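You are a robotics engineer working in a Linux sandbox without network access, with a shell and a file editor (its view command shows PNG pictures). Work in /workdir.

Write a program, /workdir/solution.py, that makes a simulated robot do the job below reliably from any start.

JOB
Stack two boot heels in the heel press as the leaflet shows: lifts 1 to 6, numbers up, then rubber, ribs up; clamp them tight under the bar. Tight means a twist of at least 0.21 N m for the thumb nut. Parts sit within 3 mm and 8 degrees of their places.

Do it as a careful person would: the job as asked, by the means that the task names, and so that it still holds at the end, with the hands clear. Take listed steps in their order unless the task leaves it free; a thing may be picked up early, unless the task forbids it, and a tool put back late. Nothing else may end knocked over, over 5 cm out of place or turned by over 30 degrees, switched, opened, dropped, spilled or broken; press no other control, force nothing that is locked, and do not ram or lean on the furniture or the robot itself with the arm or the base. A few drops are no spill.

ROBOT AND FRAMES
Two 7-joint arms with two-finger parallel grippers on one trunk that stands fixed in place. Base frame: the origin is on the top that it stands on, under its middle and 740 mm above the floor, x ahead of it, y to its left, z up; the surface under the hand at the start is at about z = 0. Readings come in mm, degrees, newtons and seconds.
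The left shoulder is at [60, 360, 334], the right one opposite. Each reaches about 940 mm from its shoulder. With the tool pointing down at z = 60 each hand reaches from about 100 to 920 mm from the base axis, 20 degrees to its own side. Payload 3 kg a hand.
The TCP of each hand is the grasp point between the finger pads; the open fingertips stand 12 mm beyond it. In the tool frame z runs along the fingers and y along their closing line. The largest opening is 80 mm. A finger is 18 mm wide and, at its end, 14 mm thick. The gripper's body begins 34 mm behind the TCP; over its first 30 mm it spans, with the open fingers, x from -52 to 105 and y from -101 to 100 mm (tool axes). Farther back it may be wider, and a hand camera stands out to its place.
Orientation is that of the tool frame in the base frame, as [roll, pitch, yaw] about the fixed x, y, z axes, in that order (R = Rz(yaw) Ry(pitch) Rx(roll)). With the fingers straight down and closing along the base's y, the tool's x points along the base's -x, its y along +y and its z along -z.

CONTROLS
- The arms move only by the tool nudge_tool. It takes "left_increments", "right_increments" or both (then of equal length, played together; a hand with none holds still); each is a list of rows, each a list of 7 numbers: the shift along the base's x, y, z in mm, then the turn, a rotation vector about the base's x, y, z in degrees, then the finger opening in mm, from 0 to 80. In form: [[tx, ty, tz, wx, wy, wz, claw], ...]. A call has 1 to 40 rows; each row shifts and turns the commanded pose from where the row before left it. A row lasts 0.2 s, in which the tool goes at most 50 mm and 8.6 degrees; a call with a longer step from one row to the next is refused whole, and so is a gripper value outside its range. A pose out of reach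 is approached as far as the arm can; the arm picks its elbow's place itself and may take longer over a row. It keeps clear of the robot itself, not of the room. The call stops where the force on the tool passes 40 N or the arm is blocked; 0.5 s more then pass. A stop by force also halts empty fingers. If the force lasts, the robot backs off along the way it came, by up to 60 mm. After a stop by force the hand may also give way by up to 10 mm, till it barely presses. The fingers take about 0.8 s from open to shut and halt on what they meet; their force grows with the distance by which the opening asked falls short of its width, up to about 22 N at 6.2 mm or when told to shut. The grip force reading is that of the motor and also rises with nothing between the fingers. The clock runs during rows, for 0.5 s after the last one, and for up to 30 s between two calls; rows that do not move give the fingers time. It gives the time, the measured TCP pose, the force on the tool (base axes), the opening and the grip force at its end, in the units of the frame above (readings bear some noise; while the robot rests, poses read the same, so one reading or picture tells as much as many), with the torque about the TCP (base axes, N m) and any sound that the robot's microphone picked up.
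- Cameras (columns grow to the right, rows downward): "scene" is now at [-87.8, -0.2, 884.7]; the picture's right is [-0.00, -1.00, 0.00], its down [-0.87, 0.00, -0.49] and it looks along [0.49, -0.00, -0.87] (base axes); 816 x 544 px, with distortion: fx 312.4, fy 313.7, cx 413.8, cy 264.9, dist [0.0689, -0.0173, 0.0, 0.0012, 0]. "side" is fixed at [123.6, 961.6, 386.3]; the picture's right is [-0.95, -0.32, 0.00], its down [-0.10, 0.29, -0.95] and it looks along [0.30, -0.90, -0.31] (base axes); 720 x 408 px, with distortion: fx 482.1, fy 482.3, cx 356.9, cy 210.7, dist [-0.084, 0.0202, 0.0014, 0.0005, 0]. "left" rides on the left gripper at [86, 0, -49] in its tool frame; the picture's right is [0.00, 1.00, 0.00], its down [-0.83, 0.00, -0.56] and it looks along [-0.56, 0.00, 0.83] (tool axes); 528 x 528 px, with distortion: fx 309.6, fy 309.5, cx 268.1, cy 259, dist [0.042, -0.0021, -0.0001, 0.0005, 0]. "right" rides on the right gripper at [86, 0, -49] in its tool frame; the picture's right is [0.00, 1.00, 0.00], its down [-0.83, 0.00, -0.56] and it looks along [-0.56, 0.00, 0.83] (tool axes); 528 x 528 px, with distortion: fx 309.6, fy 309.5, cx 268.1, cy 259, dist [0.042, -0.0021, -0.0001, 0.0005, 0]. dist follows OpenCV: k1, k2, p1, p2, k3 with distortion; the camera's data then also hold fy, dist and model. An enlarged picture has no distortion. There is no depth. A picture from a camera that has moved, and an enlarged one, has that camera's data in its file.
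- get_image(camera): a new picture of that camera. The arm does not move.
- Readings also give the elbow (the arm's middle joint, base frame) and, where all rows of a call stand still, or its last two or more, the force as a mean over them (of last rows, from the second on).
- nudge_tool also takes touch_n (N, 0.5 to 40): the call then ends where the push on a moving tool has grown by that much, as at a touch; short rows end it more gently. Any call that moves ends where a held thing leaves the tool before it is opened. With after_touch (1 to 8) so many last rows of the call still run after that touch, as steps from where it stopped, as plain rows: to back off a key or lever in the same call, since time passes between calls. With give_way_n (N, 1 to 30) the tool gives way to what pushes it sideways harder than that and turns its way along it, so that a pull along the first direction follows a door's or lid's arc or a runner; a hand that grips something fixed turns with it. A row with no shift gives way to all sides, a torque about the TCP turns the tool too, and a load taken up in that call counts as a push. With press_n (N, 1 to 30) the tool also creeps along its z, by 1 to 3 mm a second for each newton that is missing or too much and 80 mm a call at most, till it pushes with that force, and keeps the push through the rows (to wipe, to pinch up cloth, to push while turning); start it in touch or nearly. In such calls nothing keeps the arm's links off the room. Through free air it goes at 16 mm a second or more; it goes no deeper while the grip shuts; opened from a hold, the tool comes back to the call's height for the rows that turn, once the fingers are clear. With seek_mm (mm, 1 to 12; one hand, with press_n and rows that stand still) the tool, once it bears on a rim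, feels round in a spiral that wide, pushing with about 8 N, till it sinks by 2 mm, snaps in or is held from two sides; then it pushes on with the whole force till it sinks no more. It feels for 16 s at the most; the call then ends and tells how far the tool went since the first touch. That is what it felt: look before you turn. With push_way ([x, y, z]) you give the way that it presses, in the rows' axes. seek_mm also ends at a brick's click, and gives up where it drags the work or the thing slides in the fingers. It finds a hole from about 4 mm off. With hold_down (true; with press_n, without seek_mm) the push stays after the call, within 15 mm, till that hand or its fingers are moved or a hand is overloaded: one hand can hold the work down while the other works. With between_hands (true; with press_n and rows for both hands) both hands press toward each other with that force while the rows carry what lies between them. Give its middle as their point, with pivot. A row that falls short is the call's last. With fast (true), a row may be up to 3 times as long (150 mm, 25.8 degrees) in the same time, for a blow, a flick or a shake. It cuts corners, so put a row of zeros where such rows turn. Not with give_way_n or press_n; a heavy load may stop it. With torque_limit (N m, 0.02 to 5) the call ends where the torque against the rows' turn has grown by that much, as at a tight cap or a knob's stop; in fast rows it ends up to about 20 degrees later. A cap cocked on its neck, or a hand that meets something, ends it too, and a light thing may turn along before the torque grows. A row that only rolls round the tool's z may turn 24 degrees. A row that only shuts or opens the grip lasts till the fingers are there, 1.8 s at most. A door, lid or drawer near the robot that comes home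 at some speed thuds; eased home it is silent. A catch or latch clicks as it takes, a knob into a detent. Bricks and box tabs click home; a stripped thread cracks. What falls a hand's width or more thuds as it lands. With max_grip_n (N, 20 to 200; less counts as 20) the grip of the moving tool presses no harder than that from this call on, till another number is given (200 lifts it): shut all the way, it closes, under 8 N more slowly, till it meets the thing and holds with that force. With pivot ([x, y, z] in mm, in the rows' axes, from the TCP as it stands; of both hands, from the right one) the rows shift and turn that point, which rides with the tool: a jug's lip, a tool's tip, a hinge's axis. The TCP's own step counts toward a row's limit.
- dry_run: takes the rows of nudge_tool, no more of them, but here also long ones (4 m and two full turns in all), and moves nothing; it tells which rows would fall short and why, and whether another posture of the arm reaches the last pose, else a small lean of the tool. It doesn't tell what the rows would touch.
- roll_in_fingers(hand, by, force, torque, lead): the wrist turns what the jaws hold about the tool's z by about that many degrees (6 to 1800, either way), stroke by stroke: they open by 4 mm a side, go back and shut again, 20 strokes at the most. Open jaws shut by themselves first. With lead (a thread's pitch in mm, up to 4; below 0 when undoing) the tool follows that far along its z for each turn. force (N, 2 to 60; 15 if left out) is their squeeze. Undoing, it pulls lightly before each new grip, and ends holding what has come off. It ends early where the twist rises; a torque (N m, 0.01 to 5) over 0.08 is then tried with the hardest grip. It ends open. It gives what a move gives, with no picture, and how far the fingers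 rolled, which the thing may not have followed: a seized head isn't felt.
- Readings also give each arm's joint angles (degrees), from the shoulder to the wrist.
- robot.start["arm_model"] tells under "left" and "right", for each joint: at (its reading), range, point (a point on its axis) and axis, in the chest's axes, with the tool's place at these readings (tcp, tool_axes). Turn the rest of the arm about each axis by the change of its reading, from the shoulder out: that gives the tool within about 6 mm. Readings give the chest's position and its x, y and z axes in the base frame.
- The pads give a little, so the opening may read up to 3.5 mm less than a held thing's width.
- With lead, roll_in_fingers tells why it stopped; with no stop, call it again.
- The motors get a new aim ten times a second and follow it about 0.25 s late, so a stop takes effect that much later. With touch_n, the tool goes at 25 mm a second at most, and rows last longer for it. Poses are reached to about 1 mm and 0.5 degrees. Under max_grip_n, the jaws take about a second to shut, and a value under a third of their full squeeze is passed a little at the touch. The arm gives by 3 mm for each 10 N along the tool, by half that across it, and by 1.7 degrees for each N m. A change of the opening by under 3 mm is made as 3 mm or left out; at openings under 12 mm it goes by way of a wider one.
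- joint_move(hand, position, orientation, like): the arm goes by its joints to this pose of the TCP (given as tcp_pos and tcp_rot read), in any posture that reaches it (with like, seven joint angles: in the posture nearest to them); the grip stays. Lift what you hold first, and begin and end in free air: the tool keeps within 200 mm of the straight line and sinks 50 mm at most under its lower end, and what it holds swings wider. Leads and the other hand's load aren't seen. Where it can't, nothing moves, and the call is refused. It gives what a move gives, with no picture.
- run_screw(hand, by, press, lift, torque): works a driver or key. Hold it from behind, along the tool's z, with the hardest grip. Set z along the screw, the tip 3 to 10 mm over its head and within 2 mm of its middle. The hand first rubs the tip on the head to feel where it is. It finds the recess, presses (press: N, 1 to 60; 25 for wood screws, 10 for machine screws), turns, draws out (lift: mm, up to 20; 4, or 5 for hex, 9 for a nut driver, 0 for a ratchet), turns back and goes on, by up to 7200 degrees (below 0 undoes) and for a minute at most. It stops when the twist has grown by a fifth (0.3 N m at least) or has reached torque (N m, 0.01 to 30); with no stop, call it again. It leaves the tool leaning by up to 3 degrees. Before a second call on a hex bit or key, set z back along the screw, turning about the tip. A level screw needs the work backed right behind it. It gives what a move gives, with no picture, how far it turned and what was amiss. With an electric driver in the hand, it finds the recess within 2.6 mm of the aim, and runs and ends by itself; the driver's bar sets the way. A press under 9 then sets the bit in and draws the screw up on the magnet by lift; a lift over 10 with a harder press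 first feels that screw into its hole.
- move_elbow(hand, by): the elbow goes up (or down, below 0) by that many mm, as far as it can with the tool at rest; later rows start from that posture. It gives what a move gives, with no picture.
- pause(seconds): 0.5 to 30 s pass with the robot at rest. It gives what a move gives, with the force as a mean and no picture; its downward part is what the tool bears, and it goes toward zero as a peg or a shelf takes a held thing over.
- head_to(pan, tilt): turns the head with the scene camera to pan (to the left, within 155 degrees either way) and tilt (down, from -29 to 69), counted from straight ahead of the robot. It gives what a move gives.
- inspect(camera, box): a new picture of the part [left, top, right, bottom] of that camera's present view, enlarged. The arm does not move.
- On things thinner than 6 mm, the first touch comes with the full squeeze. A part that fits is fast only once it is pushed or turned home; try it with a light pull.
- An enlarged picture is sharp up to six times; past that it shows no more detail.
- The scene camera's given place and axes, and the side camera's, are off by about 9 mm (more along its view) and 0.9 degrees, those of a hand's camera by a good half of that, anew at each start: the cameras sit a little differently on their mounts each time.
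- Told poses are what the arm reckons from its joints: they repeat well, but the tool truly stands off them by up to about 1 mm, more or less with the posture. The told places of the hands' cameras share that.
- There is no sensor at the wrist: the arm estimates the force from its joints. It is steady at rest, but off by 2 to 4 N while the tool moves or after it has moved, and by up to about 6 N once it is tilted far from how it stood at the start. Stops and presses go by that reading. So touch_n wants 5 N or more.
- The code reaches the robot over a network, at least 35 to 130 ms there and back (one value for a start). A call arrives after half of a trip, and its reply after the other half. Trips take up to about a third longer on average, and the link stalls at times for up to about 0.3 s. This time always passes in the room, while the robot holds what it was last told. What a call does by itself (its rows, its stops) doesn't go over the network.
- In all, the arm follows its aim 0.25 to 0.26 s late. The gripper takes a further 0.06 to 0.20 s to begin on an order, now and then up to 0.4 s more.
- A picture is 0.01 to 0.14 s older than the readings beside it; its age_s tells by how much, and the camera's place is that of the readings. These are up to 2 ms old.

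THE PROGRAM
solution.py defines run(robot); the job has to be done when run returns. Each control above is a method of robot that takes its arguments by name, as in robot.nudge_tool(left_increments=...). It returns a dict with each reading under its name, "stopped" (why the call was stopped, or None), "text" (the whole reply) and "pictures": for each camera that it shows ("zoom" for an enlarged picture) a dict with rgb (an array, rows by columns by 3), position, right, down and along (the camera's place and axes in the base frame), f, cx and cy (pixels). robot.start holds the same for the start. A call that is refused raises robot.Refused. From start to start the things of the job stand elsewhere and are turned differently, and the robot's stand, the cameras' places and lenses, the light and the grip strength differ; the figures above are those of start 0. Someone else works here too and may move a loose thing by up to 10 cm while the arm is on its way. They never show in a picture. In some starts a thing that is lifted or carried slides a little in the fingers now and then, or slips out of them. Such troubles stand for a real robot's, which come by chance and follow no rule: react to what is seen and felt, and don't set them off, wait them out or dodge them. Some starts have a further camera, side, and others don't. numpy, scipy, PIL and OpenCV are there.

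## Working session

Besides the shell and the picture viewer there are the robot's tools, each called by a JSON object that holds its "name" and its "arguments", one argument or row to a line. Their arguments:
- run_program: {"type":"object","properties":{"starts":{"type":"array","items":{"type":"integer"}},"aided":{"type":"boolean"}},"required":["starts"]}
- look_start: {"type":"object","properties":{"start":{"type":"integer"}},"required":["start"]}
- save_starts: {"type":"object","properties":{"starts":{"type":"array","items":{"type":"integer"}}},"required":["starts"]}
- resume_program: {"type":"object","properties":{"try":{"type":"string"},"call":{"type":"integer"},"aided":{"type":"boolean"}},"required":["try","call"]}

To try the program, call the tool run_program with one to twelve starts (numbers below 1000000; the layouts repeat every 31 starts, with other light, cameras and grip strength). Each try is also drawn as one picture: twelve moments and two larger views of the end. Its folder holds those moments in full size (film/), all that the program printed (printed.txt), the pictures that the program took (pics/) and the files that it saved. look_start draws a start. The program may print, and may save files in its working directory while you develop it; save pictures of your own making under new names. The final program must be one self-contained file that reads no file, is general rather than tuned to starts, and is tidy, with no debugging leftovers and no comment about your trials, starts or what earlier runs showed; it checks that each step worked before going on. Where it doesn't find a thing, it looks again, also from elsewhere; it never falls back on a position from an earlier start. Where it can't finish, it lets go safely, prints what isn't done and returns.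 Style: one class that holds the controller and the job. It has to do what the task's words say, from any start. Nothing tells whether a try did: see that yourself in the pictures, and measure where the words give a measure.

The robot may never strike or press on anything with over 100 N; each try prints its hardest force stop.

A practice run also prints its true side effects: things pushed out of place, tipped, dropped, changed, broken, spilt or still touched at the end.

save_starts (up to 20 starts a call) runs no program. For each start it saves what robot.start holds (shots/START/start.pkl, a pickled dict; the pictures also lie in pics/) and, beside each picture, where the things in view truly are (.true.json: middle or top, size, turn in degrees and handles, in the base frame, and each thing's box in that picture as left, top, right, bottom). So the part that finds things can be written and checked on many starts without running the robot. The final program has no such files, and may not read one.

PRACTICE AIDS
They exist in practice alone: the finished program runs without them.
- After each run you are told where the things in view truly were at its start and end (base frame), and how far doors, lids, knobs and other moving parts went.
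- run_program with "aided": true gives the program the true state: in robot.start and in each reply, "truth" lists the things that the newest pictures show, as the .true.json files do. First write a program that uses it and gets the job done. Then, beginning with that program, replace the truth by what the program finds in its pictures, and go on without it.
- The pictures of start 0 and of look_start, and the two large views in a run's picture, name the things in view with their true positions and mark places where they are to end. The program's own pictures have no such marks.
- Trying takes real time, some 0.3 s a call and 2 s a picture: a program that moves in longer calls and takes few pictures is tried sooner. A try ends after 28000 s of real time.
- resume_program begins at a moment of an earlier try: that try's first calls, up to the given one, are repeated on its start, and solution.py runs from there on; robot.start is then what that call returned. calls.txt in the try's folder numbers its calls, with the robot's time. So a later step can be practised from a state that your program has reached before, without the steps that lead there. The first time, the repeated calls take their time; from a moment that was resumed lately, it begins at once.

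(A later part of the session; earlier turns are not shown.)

```bash
cd /workdir/dev; ls; wc -l src/*.py; cat src/a_head.py
```

```text
base.py
brief.sh
build.py
cams4.pkl
col.py
conv.py
e1.py
e10.py
e11.py
e12.py
e13.py
e14.py
e15.py
e2.py
e3.py
e4.py
e5.py
e6.py
e7.py
e8.py
e9.py
ed.py
geo.py
he4.pkl
kin.py
leaf.pkl
leaf.py
lib.py
m1.py
m2.py
m3.py
m4.py
m5.py
m6.py
m7.py
mont.py
mp.py
nutpos.py
nuts.pkl
p1.py
plan_test.py
pt.sh
rt.py
s14.pkl
s17.pkl
s1714.pkl
show.py
show2.py
sl.sh
src
src_bak2
src_bak3
t.py
why.py
  465 src/a_head.py
 1127 src/b_job.py
   63 src/z_dev.py
 1655 total
"""Stacks two boot heels in the heel press and clamps them under the bar.

Lengths are in mm and angles in degrees; a pose is a 4 x 4 matrix. A thing's frame lies in the
middle of its underside, with y toward the round end of a heel.
"""
import re
from functools import cache
from itertools import islice, product
from types import SimpleNamespace as Record

import cv2
import numpy as np
from numpy.linalg import inv, norm
from scipy.optimize import least_squares
from scipy.sparse.csgraph import dijkstra
from scipy.spatial.distance import cdist
from scipy.spatial.transform import Rotation

UP = np.array([0.0, 0.0, 1.0])


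# ---------------------------------------------------------------------------- geometry

def pose(shift=(0, 0, 0), turn=(0, 0, 0)):
    """The pose, or array of poses, with this shift and rotation vector."""
    shift, turn = np.broadcast_arrays(np.array(shift, float), np.array(turn, float))
    turns = Rotation.from_rotvec(np.array(turn).reshape(-1, 3), degrees=True)
    result = np.tile(np.eye(4), shift.shape[:-1] + (1, 1))
    result[..., :3, :3] = turns.as_matrix().reshape(shift.shape + (3,))
    result[..., :3, 3] = shift
    return result


def turn_of(frame):
    return Rotation.from_matrix(frame[..., :3, :3]).as_rotvec(degrees=True)


def near(first, second, distance, angle):
    """Whether two poses are no more than this distance and angle apart."""
    between = inv(first) @ second
    return norm(between[:3, 3]) <= distance and norm(turn_of(between)) <= angle


def raised(frame, height):
    return pose(height * UP) @ frame


def levelled(frame):
    """The nearest pose that lies flat on the table."""
    yaw = np.arctan2(frame[1, 0] - frame[0, 1], frame[0, 0] + frame[1, 1])
    return pose(frame[:3, 3] * (1, 1, 0), np.degrees(yaw) * UP)


def askew(frame):
    return not near(frame, levelled(frame), 2.5, 4.5)


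def carry(frame, points):
    """Points given in a frame, as seen from outside it."""
    return points @ np.swapaxes(frame[..., :3, :3], -1, -2) + frame[..., None, :3, 3]


def grid(*ranges):
    """All combinations of values; each range is (half span, step), or 0 for none."""
    values = [np.arange(-r[0], r[0] + r[1] / 2, r[1]) if r else [0.0] for r in ranges]
    return np.stack(np.meshgrid(*values), -1).reshape(-1, len(ranges))


def scattered(frames, favourite, spacing, number=5):
    """Up to so many of the poses, well apart, those nearest to a favourite point first."""
    chosen = []
    for frame in sorted(frames, key=lambda frame: norm(frame[:3, 3] - favourite)):
        if len(chosen) < number and all(norm(frame - other) > spacing for other in chosen):
            chosen.append(frame)
    return chosen


def box(centre, half, rounding=0.0, frame=np.eye(4), skin=0.0):
    """A box whose upright edges are rounded, with a skin round it that is to stay free."""
    return Record(frame=frame @ pose(centre), half=np.array(half, float), rounding=rounding, skin=skin)


def gaps(boxes, centres, radii):
    """The least distance from spheres (centres: ... x n x 3) to the boxes."""
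    least = np.full(centres.shape[:-2], np.inf)
    for solid in boxes:
        beyond = abs(carry(inv(solid.frame), centres)) - solid.half
        aside = norm(np.maximum(beyond[..., :2] + solid.rounding, 0), axis=-1) - solid.rounding
        distance = np.hypot(np.maximum(aside, 0), np.maximum(beyond[..., 2], 0)) - radii
        least = np.minimum(least, distance.min(-1) - solid.skin)
    return least


def trace(corners, spacing, closed=True):
    """Evenly spaced points along a polygon, each with its direction (n x 2 x 3)."""
    corners = np.array([*corners, corners[0]] if closed else corners, float)
    sides = np.diff(corners, axis=0)
    ends = np.cumsum(norm(sides, axis=1))
    number = round(ends[-1] / spacing)
    along = (np.arange(number) + 0.5) * ends[-1] / number
    side = np.searchsorted(ends, along)
    directions = sides[side] / norm(sides[side], axis=1, keepdims=True)
    return np.stack([corners[side + 1] - directions * (ends[side] - along)[:, None], directions], 1)


def circle(x, y, z, radius):
    angles = np.radians(np.arange(0, 360, 5))
    return [(x + radius * np.cos(a), y + radius * np.sin(a), z) for a in angles]


def rectangle(length, width, z=0):
    return [(x * length / 2, y * width / 2, z) for x, y in ((1, -1), (1, 1), (-1, 1), (-1, -1))]


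def heel_outline(width, length):
    angles = np.radians(np.arange(0, 181, 3))
    arc = [(width / 2 * np.cos(a), length * (0.515 * np.sin(a) - 0.015), 0) for a in angles]
    return np.array([(0.48 * width, -length / 2, 0), *arc, (-0.48 * width, -length / 2, 0)])


# ---------------------------------------------------------------------------- the things

PLATE_TOP, PIN_TOP, STUD_TOP = 14.0, 61.0, 89.0
HEEL_X, FLAT_EDGE_Y, PIN_X, PIN_INSET = 42.0, -26.0, 12.0, 13.0
STUD_X, STUD_Y = 98.0, -6.0
LEAFLET_SLOPE = 59.0
HEEL = ["lift 1", "lift 2", "lift 3", "lift 4", "lift 5", "lift 6", "rubber"]
NO_EDGES = np.zeros((0, 2, 3))


def shape(size, rim=NO_EDGES, holes=(), lines=NO_EDGES, colour=None):
    """A thing's size and edges: its lower rim, the holes in its top and its printed lines."""
    holes = [trace(circle(x, y, size[2], radius), radius / 2) for x, y, radius in holes]
    return Record(size=np.array(size, float), rim=rim, holes=np.concatenate([NO_EDGES, *holes]),
                  lines=lines, colour=colour)


def heel_shape(level):
    width, length, rubber = 58 - 2.6 * level, 62 - 3.0 * level, HEEL[level] == "rubber"
    holes = [(side * PIN_X, PIN_INSET - length / 2, 2.6) for side in (-1, 1)]
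    return shape((width, length, 5 if rubber else 7), trace(heel_outline(width, length), 2), holes,
                 colour="black" if rubber else ("brown", "tan")[level % 2])


def press_shape():
    """The plate, and both sides of its white outlines, each with the white on its left."""
    lines = []
    for side in (-1, 1):
        middle = (side * HEEL_X, FLAT_EDGE_Y + 31, PLATE_TOP)
        lines.append(trace(heel_outline(59.8, 63.8) + middle, 4))
        lines.append(trace(heel_outline(56.2, 60.2)[::-1] + middle, 4))
    return shape((232, 96, PLATE_TOP), trace(rectangle(231.7, 95.7, 2), 3), lines=np.concatenate(lines))


def leaflet_shape():
    """The frames round the leaflet's pictures, on a page that leans back."""
    rules = [((x, 7, 0), (x, 266, 0)) for x in np.linspace(-201.3, 201.3, 5)]
    rules += [((-201, y, 0), (201, y, 0)) for y in np.linspace(7.2, 266.3, 4)]
    lines = np.concatenate([trace(rule, 18, closed=False) for rule in rules])
    return shape((420, 297, 0), lines=lines @ pose(turn=(LEAFLET_SLOPE, 0, 0))[:3, :3].T)


SHAPES = {kind: heel_shape(level) for level, kind in enumerate(HEEL)} | {
    "bar": shape((228, 34, 12), trace(rectangle(228, 34), 3), [(-STUD_X, 0, 5), (STUD_X, 0, 5)]),
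    "nut": shape((30, 30, 14), trace(circle(0, 0, 4, 14.6), 1.5), [(0, 0, 4.3)], colour="yellow"),
    "press": press_shape(),
    "leaflet": leaflet_shape(),
}
TONES = {"brown": (-1.0, 0.35, 0.27), "tan": (-0.3, 0.25, 0.41), "black": (-1.43, 0.0, 0.0),
         "yellow": (-0.45, 0.27, 1.12)}
RIM, CREASE, HOLE, LINE = range(4)


def edges(kind, eye):
    """The edges of a thing that show from a point in its frame, and the sort of each."""
    model = SHAPES[kind]
    top = model.rim.copy()
    top[:, 0, 2] = model.size[2]
    facing = (np.cross(top[:, 1], UP) * (eye - top[:, 0])).sum(1) > 0
    groups = [np.where(facing[:, None, None], model.rim, top), top[facing], model.holes, model.lines]
    return np.concatenate(groups), np.repeat([RIM, CREASE, HOLE, LINE], [len(g) for g in groups])


def body(kind, frame):
    """The box round a loose thing."""
    half = SHAPES[kind].size / 2
    return box(half * UP, half, half[0] if kind == "nut" else 2, frame)


# ---------------------------------------------------------------------------- the arms

HANDS = ("left", "right")
OTHER = {"left": "right", "right": "left"}
MIRROR = {"left": np.diag([1.0, -1, 1, 1]), "right": np.eye(4)}
SHOULDER = (60, -360, 334)
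LINKS = [pose((a, 0, 0), (twist, 0, 0)) @ pose((0, 0, d)) for a, twist, d in (
    (0, 0, 0), (0, -90, 0), (0, 90, 316), (82.5, 90, 0), (-82.5, -90, 384), (0, 90, 0), (88, 90, 0))]
TOOL_LENGTH = 207
JOINT_SIGN = np.array([1, 1, 1, -1, 1, -1, 1])
JOINT_ZERO = np.array([0, 0, 0, 0, 0, 180, 180])
JOINT_LOW = np.array([-164, -99, -164, 6, -164, -33, -209]) + 4
JOINT_HIGH = np.array([164, 99, 164, 174, 164, 179, 119]) - 4
ARM_BASES = [box((60, y, 0), (88, 88, 144), 88, skin=12) for y in (-355, 355)]
PARKED = np.array([(turn, -12, -60 - turn, 130, 0, 62, -20.0) for turn in (-80, -35, 10, -125)])


def beads(link, first, last, radius, number=1):
    return [(link, *centre, radius) for centre in np.linspace(first, last, number)]


ARM_SPHERES = np.array(
    beads(0, (0, 0, -290), (0, 0, -290), 76) + beads(0, (0, 0, -190), (0, 0, -40), 58, 5)
    + beads(1, (0, 0, -70), (0, 0, 70), 60, 4) + beads(1, (0, -70, 0), (0, -200, 0), 58, 4)
    + beads(2, (0, 0, -90), (50, 0, -30), 58, 2)
    + beads(3, (0, 0, -55), (0, 0, 55), 58, 3) + beads(3, (-60, 50, 0), (-82, 170, 0), 58, 4)
    + beads(4, (0, 65, -160), (0, 90, -60), 36, 4) + beads(4, (0, 0, 0), (0, 80, 0), 50, 3)
    + beads(5, (88, -35, 0), (88, 35, 0), 46, 3) + beads(5, (44, 0, 0), (44, 0, 0), 46))
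HAND_SPHERES = np.array(
    beads(7, (0, 0, -130), (0, 0, -130), 46) + beads(7, (-58, 0, -125), (-58, 0, -125), 30)
    + beads(7, (0, -74, -78), (0, 74, -78), 31, 7)
    + [bead for x in (-1, 1) for bead in beads(7, (9 * x, -86, -60), (9 * x, 86, -60), 17, 11)
       + beads(7, (10 * x, -91, -44), (10 * x, 91, -44), 11, 16)]
    + [bead for x in (-32, -47) for bead in beads(7, (x, -18, -52), (x, 18, -52), 8, 4)]
    + beads(7, (96, 0, -65), (96, 0, -65), 18) + beads(7, (35, 0, -85), (66, 0, -74), 12, 2))
WRIST_SPHERES = HAND_SPHERES[:, 4] > 17
FINGER_SPHERES = np.array([(7, x, 7.5, z, 7.5) for x in (-2, 2) for z in (4.5, -4)]
                          + [(7, 0, 11, -12, 10), (7, 0, 15, -22, 12), (7, 0, 15, -30, 12)])


def gripper_spheres(opening):
    finger = FINGER_SPHERES + (0, 0, opening / 2, 0, 0)
    return np.r_[HAND_SPHERES, finger, finger * (1, 1, -1, 1, 1)]


def link_step(index, angles):
    """A link's frame, seen from the link before it, at these angles about its own z."""
    return LINKS[index] @ pose(turn=np.multiply.outer(angles, UP))


def link_frames(joints):
    """The right arm's seven link frames and its tool frame; the left arm is its mirror image."""
    frames = [pose(SHOULDER)]
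    for index, angles in enumerate((joints * JOINT_SIGN + JOINT_ZERO).T):
        frames.append(frames[-1] @ link_step(index, angles))
    return np.stack(frames[1:] + [frames[-1] @ pose(TOOL_LENGTH * UP)], -3)


def tool_at(hand, joints):
    return MIRROR[hand] @ link_frames(joints)[..., 7, :, :] @ MIRROR[hand]


def arm_spheres(hand, joints, spheres):
    """Where spheres that ride on the links stand at these joint angles."""
    frames = link_frames(joints)[..., spheres[:, 0].astype(int), :3, :]
    centres = np.einsum("...nij,nj->...ni", frames[..., :3], spheres[:, 1:4]) + frames[..., 3]
    return centres @ MIRROR[hand][:3, :3]


def solve_joints(hand, tool):
    """Postures some degrees apart that put the tool at a pose, found by sweeping the last joint."""
    flange = inv(pose(SHOULDER)) @ MIRROR[hand] @ tool @ MIRROR[hand] @ pose(-TOOL_LENGTH * UP)
    seventh, branch = grid((180, 0.75), (1, 2)).T
    wrist = flange @ inv(link_step(6, seventh))
    shoulder = inv(wrist)[:, :3, 3]
    bends = np.arange(-180.0, -27)
    forearm = inv(LINKS[2] @ link_step(3, bends) @ LINKS[4])[:, :3, 3]
    fourth, across, along = (np.interp(norm(shoulder, axis=1), norm(forearm, axis=1), values, 0, 0)
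                             for values in (bends, forearm[:, 0], forearm[:, 2]))
    cosine = along / np.hypot(*shoulder[:, :2].T)
    sixth = np.degrees(np.arctan2(*shoulder[:, :2].T) + branch * np.arccos(np.clip(cosine, -1, 1)))
    x, y, _ = carry(link_step(5, sixth), shoulder[:, None])[:, 0].T * across
    fifth = np.degrees(np.arctan2(-y, x))
    upper = wrist @ inv(link_step(3, fourth) @ link_step(4, fifth) @ link_step(5, sixth))
    angles = np.c_[Rotation.from_matrix(upper[:, :3, :3]).as_euler("ZYZ", degrees=True),
                   fourth, fifth, sixth, seventh][abs(cosine) < 1]
    angles = np.r_[angles, angles * (1, -1, 1, 1, 1, 1, 1) + (180, 0, 180, 0, 0, 0, 0)]
    joints = ((angles - JOINT_ZERO) * JOINT_SIGN - JOINT_LOW) % 360 + JOINT_LOW
    joints = joints[(joints < JOINT_HIGH).all(1)]
    return joints[np.unique(joints[:, ::2] // 14, axis=0, return_index=True)[1]]


# ---------------------------------------------------------------------------- pictures

def project(shot, points):
    """Pixels of points in a picture, and the mm that a pixel spans at each."""
    seen = carry(inv(shot.eye), points)
    depth = np.maximum(seen[..., 2:], 1)
    return seen[..., :2] / depth * shot.focal + shot.centre, depth[..., 0] / shot.focal


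def project_edges(shot, frame, lines):
    """Pixels of edge points, the edges' normals there (to their right), and mm per pixel."""
    pixels, scale = project(shot, carry(frame, lines[:, 0]))
    along = project(shot, carry(frame, lines[:, 0] + 0.5 * lines[:, 1]))[0] - pixels
    along /= norm(along, axis=-1, keepdims=True) + 1e-9
    return pixels, along[..., ::-1] * (-1, 1), scale


def sample(image, pixels):
    """The image's values at a table of pixels."""
    return cv2.remap(image, pixels.astype(np.float32), None, cv2.INTER_LINEAR,
                     borderMode=cv2.BORDER_REPLICATE)


def slopes(image, blur):
    smooth = cv2.GaussianBlur(image, None, blur)
    return [cv2.Sobel(smooth, -1, *order, scale=1 / 8) for order in ((1, 0), (0, 1))]


def visible(shot, points, blockers=()):
    """Which points lie in the picture with neither an arm nor a box in front of them."""
    pixels, _ = project(shot, points)
    shown = ((pixels > 4) & (pixels < np.array(shot.image.shape[1::-1]) - 5)).all(1)
    eye = shot.eye[:3, 3]
    rays = points - eye
    centres, radii = shot.spheres[:, :3] - eye, shot.spheres[:, 3]
    share = np.clip(rays @ centres.T / (rays ** 2).sum(1, keepdims=True), 0, 1)
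    shown &= (norm(share[..., None] * rays[:, None] - centres, axis=2) > radii).all(1)
    for solid in blockers:
        start = carry(inv(solid.frame), eye[None])
        walls = np.array([-1, 1])[:, None, None] * (solid.half + 1.5)
        crossings = (walls - start) / (rays @ solid.frame[:3, :3] + 1e-9)
        enter, leave = crossings.min(0).max(1), crossings.max(0).min(1)
        shown &= (enter > leave) | (enter > 1) | (leave < 0)
    return shown


def edge_field(shot, point, step):
    """The run of the picture's edges, blurred to suit a search in steps of some mm round a point."""
    blur = max(1.0, 0.4 * step / project(shot, point[None])[1][0])
    dx, dy = slopes(np.log(shot.image + 20), blur)
    strength = (dx ** 2 + dy ** 2).sum(2) + (0.04 / blur) ** 2
    field = np.dstack([(dx ** 2 - dy ** 2).sum(2), (2 * dx * dy).sum(2)]) / strength[..., None]
    field[[0, -1]] = field[:, [0, -1]] = 0
    return field


def alignment(shot, field, frames, lines):
    """How well a thing's edges run along those of the picture, at each of many poses."""
    scores = []
    for some in np.array_split(frames, 1 + len(frames) // 2000):
        pixels, normals, _ = project_edges(shot, some, lines)
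        found, (nx, ny) = sample(field, pixels), np.moveaxis(normals, -1, 0)
        scores.append((found[..., 0] * (nx ** 2 - ny ** 2) + found[..., 1] * 2 * nx * ny).mean(1))
    return np.concatenate(scores)


def search(shot, kind, candidates, step):
    """The candidate pose at which a thing's upper edges suit the picture best."""
    middle = candidates[len(candidates) // 2]
    lines, sorts = edges(kind, carry(inv(middle), shot.eye[None, :3, 3]))
    lines = lines[(sorts != RIM) | (lines[:, 0, 2] == SHAPES[kind].size[2])]
    field = edge_field(shot, middle[:3, 3], step)
    return candidates[alignment(shot, field, candidates, lines[::1 + len(lines) // 130]).argmax()]


def edges_near(shot, frame, lines, sorts, reach):
    """For each of a thing's edge points: the picture's edges across it (offsets in mm and
    strengths), how fast a shift or turn of the thing moves it that way, and a pixel's size."""
    pixels, normals, scale = project_edges(shot, frame, lines)
    steps = np.linspace(-reach, reach, 61)
    spots = pixels[:, None] + (steps / scale[:, None])[..., None] * normals[:, None]
    dx, dy = (sample(slope, spots) for slope in shot.slopes)
    across = dx * normals[:, None, :1] + dy * normals[:, None, 1:]
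    rise = (across ** 2).sum(2)
    before, here, after = rise[:, :-2], rise[:, 1:-1], rise[:, 2:]
    peak = (here > before) & (here >= after)
    peak &= (sorts != LINE)[:, None] | (across[:, 1:-1].sum(2) < 0)
    parallel = (rise / ((dx ** 2 + dy ** 2).sum(2) + 1e-9))[:, 1:-1] ** 3
    faint = (0.012 * (sample(shot.image, spots).mean((1, 2)) + 60)) ** 2
    strength = peak * parallel * here / (here + faint[:, None] + 0.1 * here.max(1, keepdims=True))
    bend = np.minimum(before - 2 * here + after, -1e-9)
    offsets = steps[1:-1] + peak * (before - after) / (2 * bend) * (steps[1] - steps[0])
    nudged = frame @ pose(0.05 * np.eye(6)[:, :3], 0.05 * np.eye(6)[:, 3:])
    moved = project(shot, carry(nudged, lines[:, 0]))[0] - pixels
    return offsets, strength, ((moved * normals).sum(2) * scale / 0.05).T, scale[:, None]


def fit(shot, kind, guess, spread, blockers=(), reach=3.0):
    """Fits a thing's edges to a picture, from a guess that may be off by spread along and about
    its axes. Gives its pose, the share of its outline in sight, and how much of that and of
    its holes the picture bears out."""
    firmness, change = (np.array(spread) + 1e-6) ** -2, np.zeros(6)
    for width in (reach, reach / 2, 0.8, 0.5):
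        frame = guess @ pose(change[:3], change[3:])
        lines, sorts = edges(kind, carry(inv(frame), shot.eye[None, :3, 3]))
        shown = visible(shot, carry(frame, lines[:, 0]), blockers)
        outline = (sorts == RIM) | (sorts == LINE)
        if not shown[outline].any():
            return Record(kind=kind, frame=guess, seen=0.0, match=0.0, holes=0.0)
        offsets, strength, rates, scale = edges_near(shot, frame, lines[shown], sorts[shown],
                                                     2 * width + 1)
        step = np.zeros(6)
        for tolerance in np.maximum(np.geomspace(width, width / 2, 6)[:, None, None], 0.7 * scale):
            belief = strength * np.exp(-0.5 * ((offsets - rates @ step[:, None]) / tolerance) ** 2)
            total = belief.sum(1) + 1e-9
            weighted = rates.T * total / (total + 0.15) / (0.5 + tolerance[:, 0]) ** 2
            step = np.linalg.solve(weighted @ rates + np.diag(firmness),
                                   weighted @ ((belief * offsets).sum(1) / total) - firmness * change)
        change += step
    matched = ((abs(offsets - rates @ step[:, None]) < 0.35 + 0.7 * scale) & (strength > 0.25)).any(1)
    holes = matched[sorts[shown] == HOLE]
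    return Record(kind=kind, frame=guess @ pose(change[:3], change[3:]), seen=shown[outline].mean(),
                  match=matched[outline[shown]].mean(), holes=holes.sum() / max(1, len(holes)))


def merit(found):
    return found.match + found.holes / 2


def around(frame, x=0, y=0, z=0, roll=0, pitch=0, yaw=0):
    """Poses round a frame; each range along or about its axes is (half span, step)."""
    offsets = grid(x, y, z, roll, pitch, yaw)
    return frame @ pose(offsets[:, :3], offsets[:, 3:])


def coloured_spots(shot, centre, span, blockers):
    """Middles of the patches on the table that are clearly redder or darker than it is."""
    side = np.arange(-span, span + 1, 2.0)
    points = np.dstack([*np.meshgrid(side + centre[0], side + centre[1]), np.full([len(side)] * 2, 8)])
    pixels = project(shot, points)[0]
    inside = ((pixels > 0) & (pixels < shot.image.shape[1::-1])).all(2)
    if not inside.any():
        return []
    tones = np.log(sample(cv2.GaussianBlur(shot.image, None, 1.5), pixels) + 5)
    lit = inside & (tones.mean(2) >= np.median(tones.mean(2)[inside]))
    tones -= np.median(tones[lit], 0)
    patches = inside & ((tones[..., 0] - tones[..., 2] > 0.25) | (tones.max(2) < -0.8))
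    patches = cv2.morphologyEx(patches.astype(np.uint8), cv2.MORPH_CLOSE, np.ones((4, 4)))
    depth = cv2.GaussianBlur(cv2.distanceTransform(patches, cv2.DIST_L2, 5) * 2, None, 1.5)
    peaks = points[(depth == cv2.dilate(depth, np.ones((21, 21)))) & (depth > 9) & (depth < 36)]
    return peaks[visible(shot, peaks, blockers)] * (1, 1, 0)


def colour_of(shot, centre, radius):
    """The name of a round patch's tone: its lightness, redness and yellowness against the table."""
    rings = np.array([circle(*centre, radius * share) for share in (0.6, 0.8, 1)]
                     + [circle(*centre, distance) for distance in (38, 44, 50)])
    tones = np.log(sample(shot.image, project(shot, rings)[0]) + 5).reshape(2, -1, 3)
    lit = tones[1][tones[1].mean(1) >= np.median(tones[1].mean(1))]
    red, green, blue = np.median(tones[0], 0) - np.median(lit, 0)
    misses = {name: norm(np.subtract((green, red - green, green - blue), tone) * (0.4, 2, 1))
              for name, tone in TONES.items()}
    return min(misses, key=misses.get) if min(misses.values()) < 0.45 else "other"


def likeness(shot, colour):
    """How much each pixel looks like a part of this colour."""
    tones = np.log(cv2.GaussianBlur(shot.image, None, 1.5) + 5)
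    lit = tones[tones.mean(2) >= np.median(tones.mean(2))]
    red, green, blue = np.moveaxis(tones - np.median(lit, 0), -1, 0)
    misses = (np.dstack([green, red - green, green - blue]) - TONES[colour]) * (0.4, 2, 1)
    return np.exp(-(misses ** 2).sum(2) / 0.4 ** 2).astype(np.float32)


def face_down(shot, found):
    """Whether a lift shows no number, or a rubber no ribs."""
    if found.kind not in HEEL:
        return False
    x, y = np.meshgrid(np.arange(-8, 8.1, 0.4), np.arange(-4, 15.1, 0.4))
    points = carry(found.frame, np.dstack([x, y, np.full(x.shape, SHAPES[found.kind].size[2])]))
    patch = np.log(sample(shot.image, project(shot, points)[0]).mean(2) + 5)
    patch, least = (patch.mean(1, keepdims=True), 0.018) if found.kind == "rubber" else (patch, 0.07)
    say("face", found.kind, (cv2.GaussianBlur(patch, None, 1) - cv2.GaussianBlur(patch, None, 6)).std() * 100.0) #DEV
    return (cv2.GaussianBlur(patch, None, 1) - cv2.GaussianBlur(patch, None, 6)).std() < least
```

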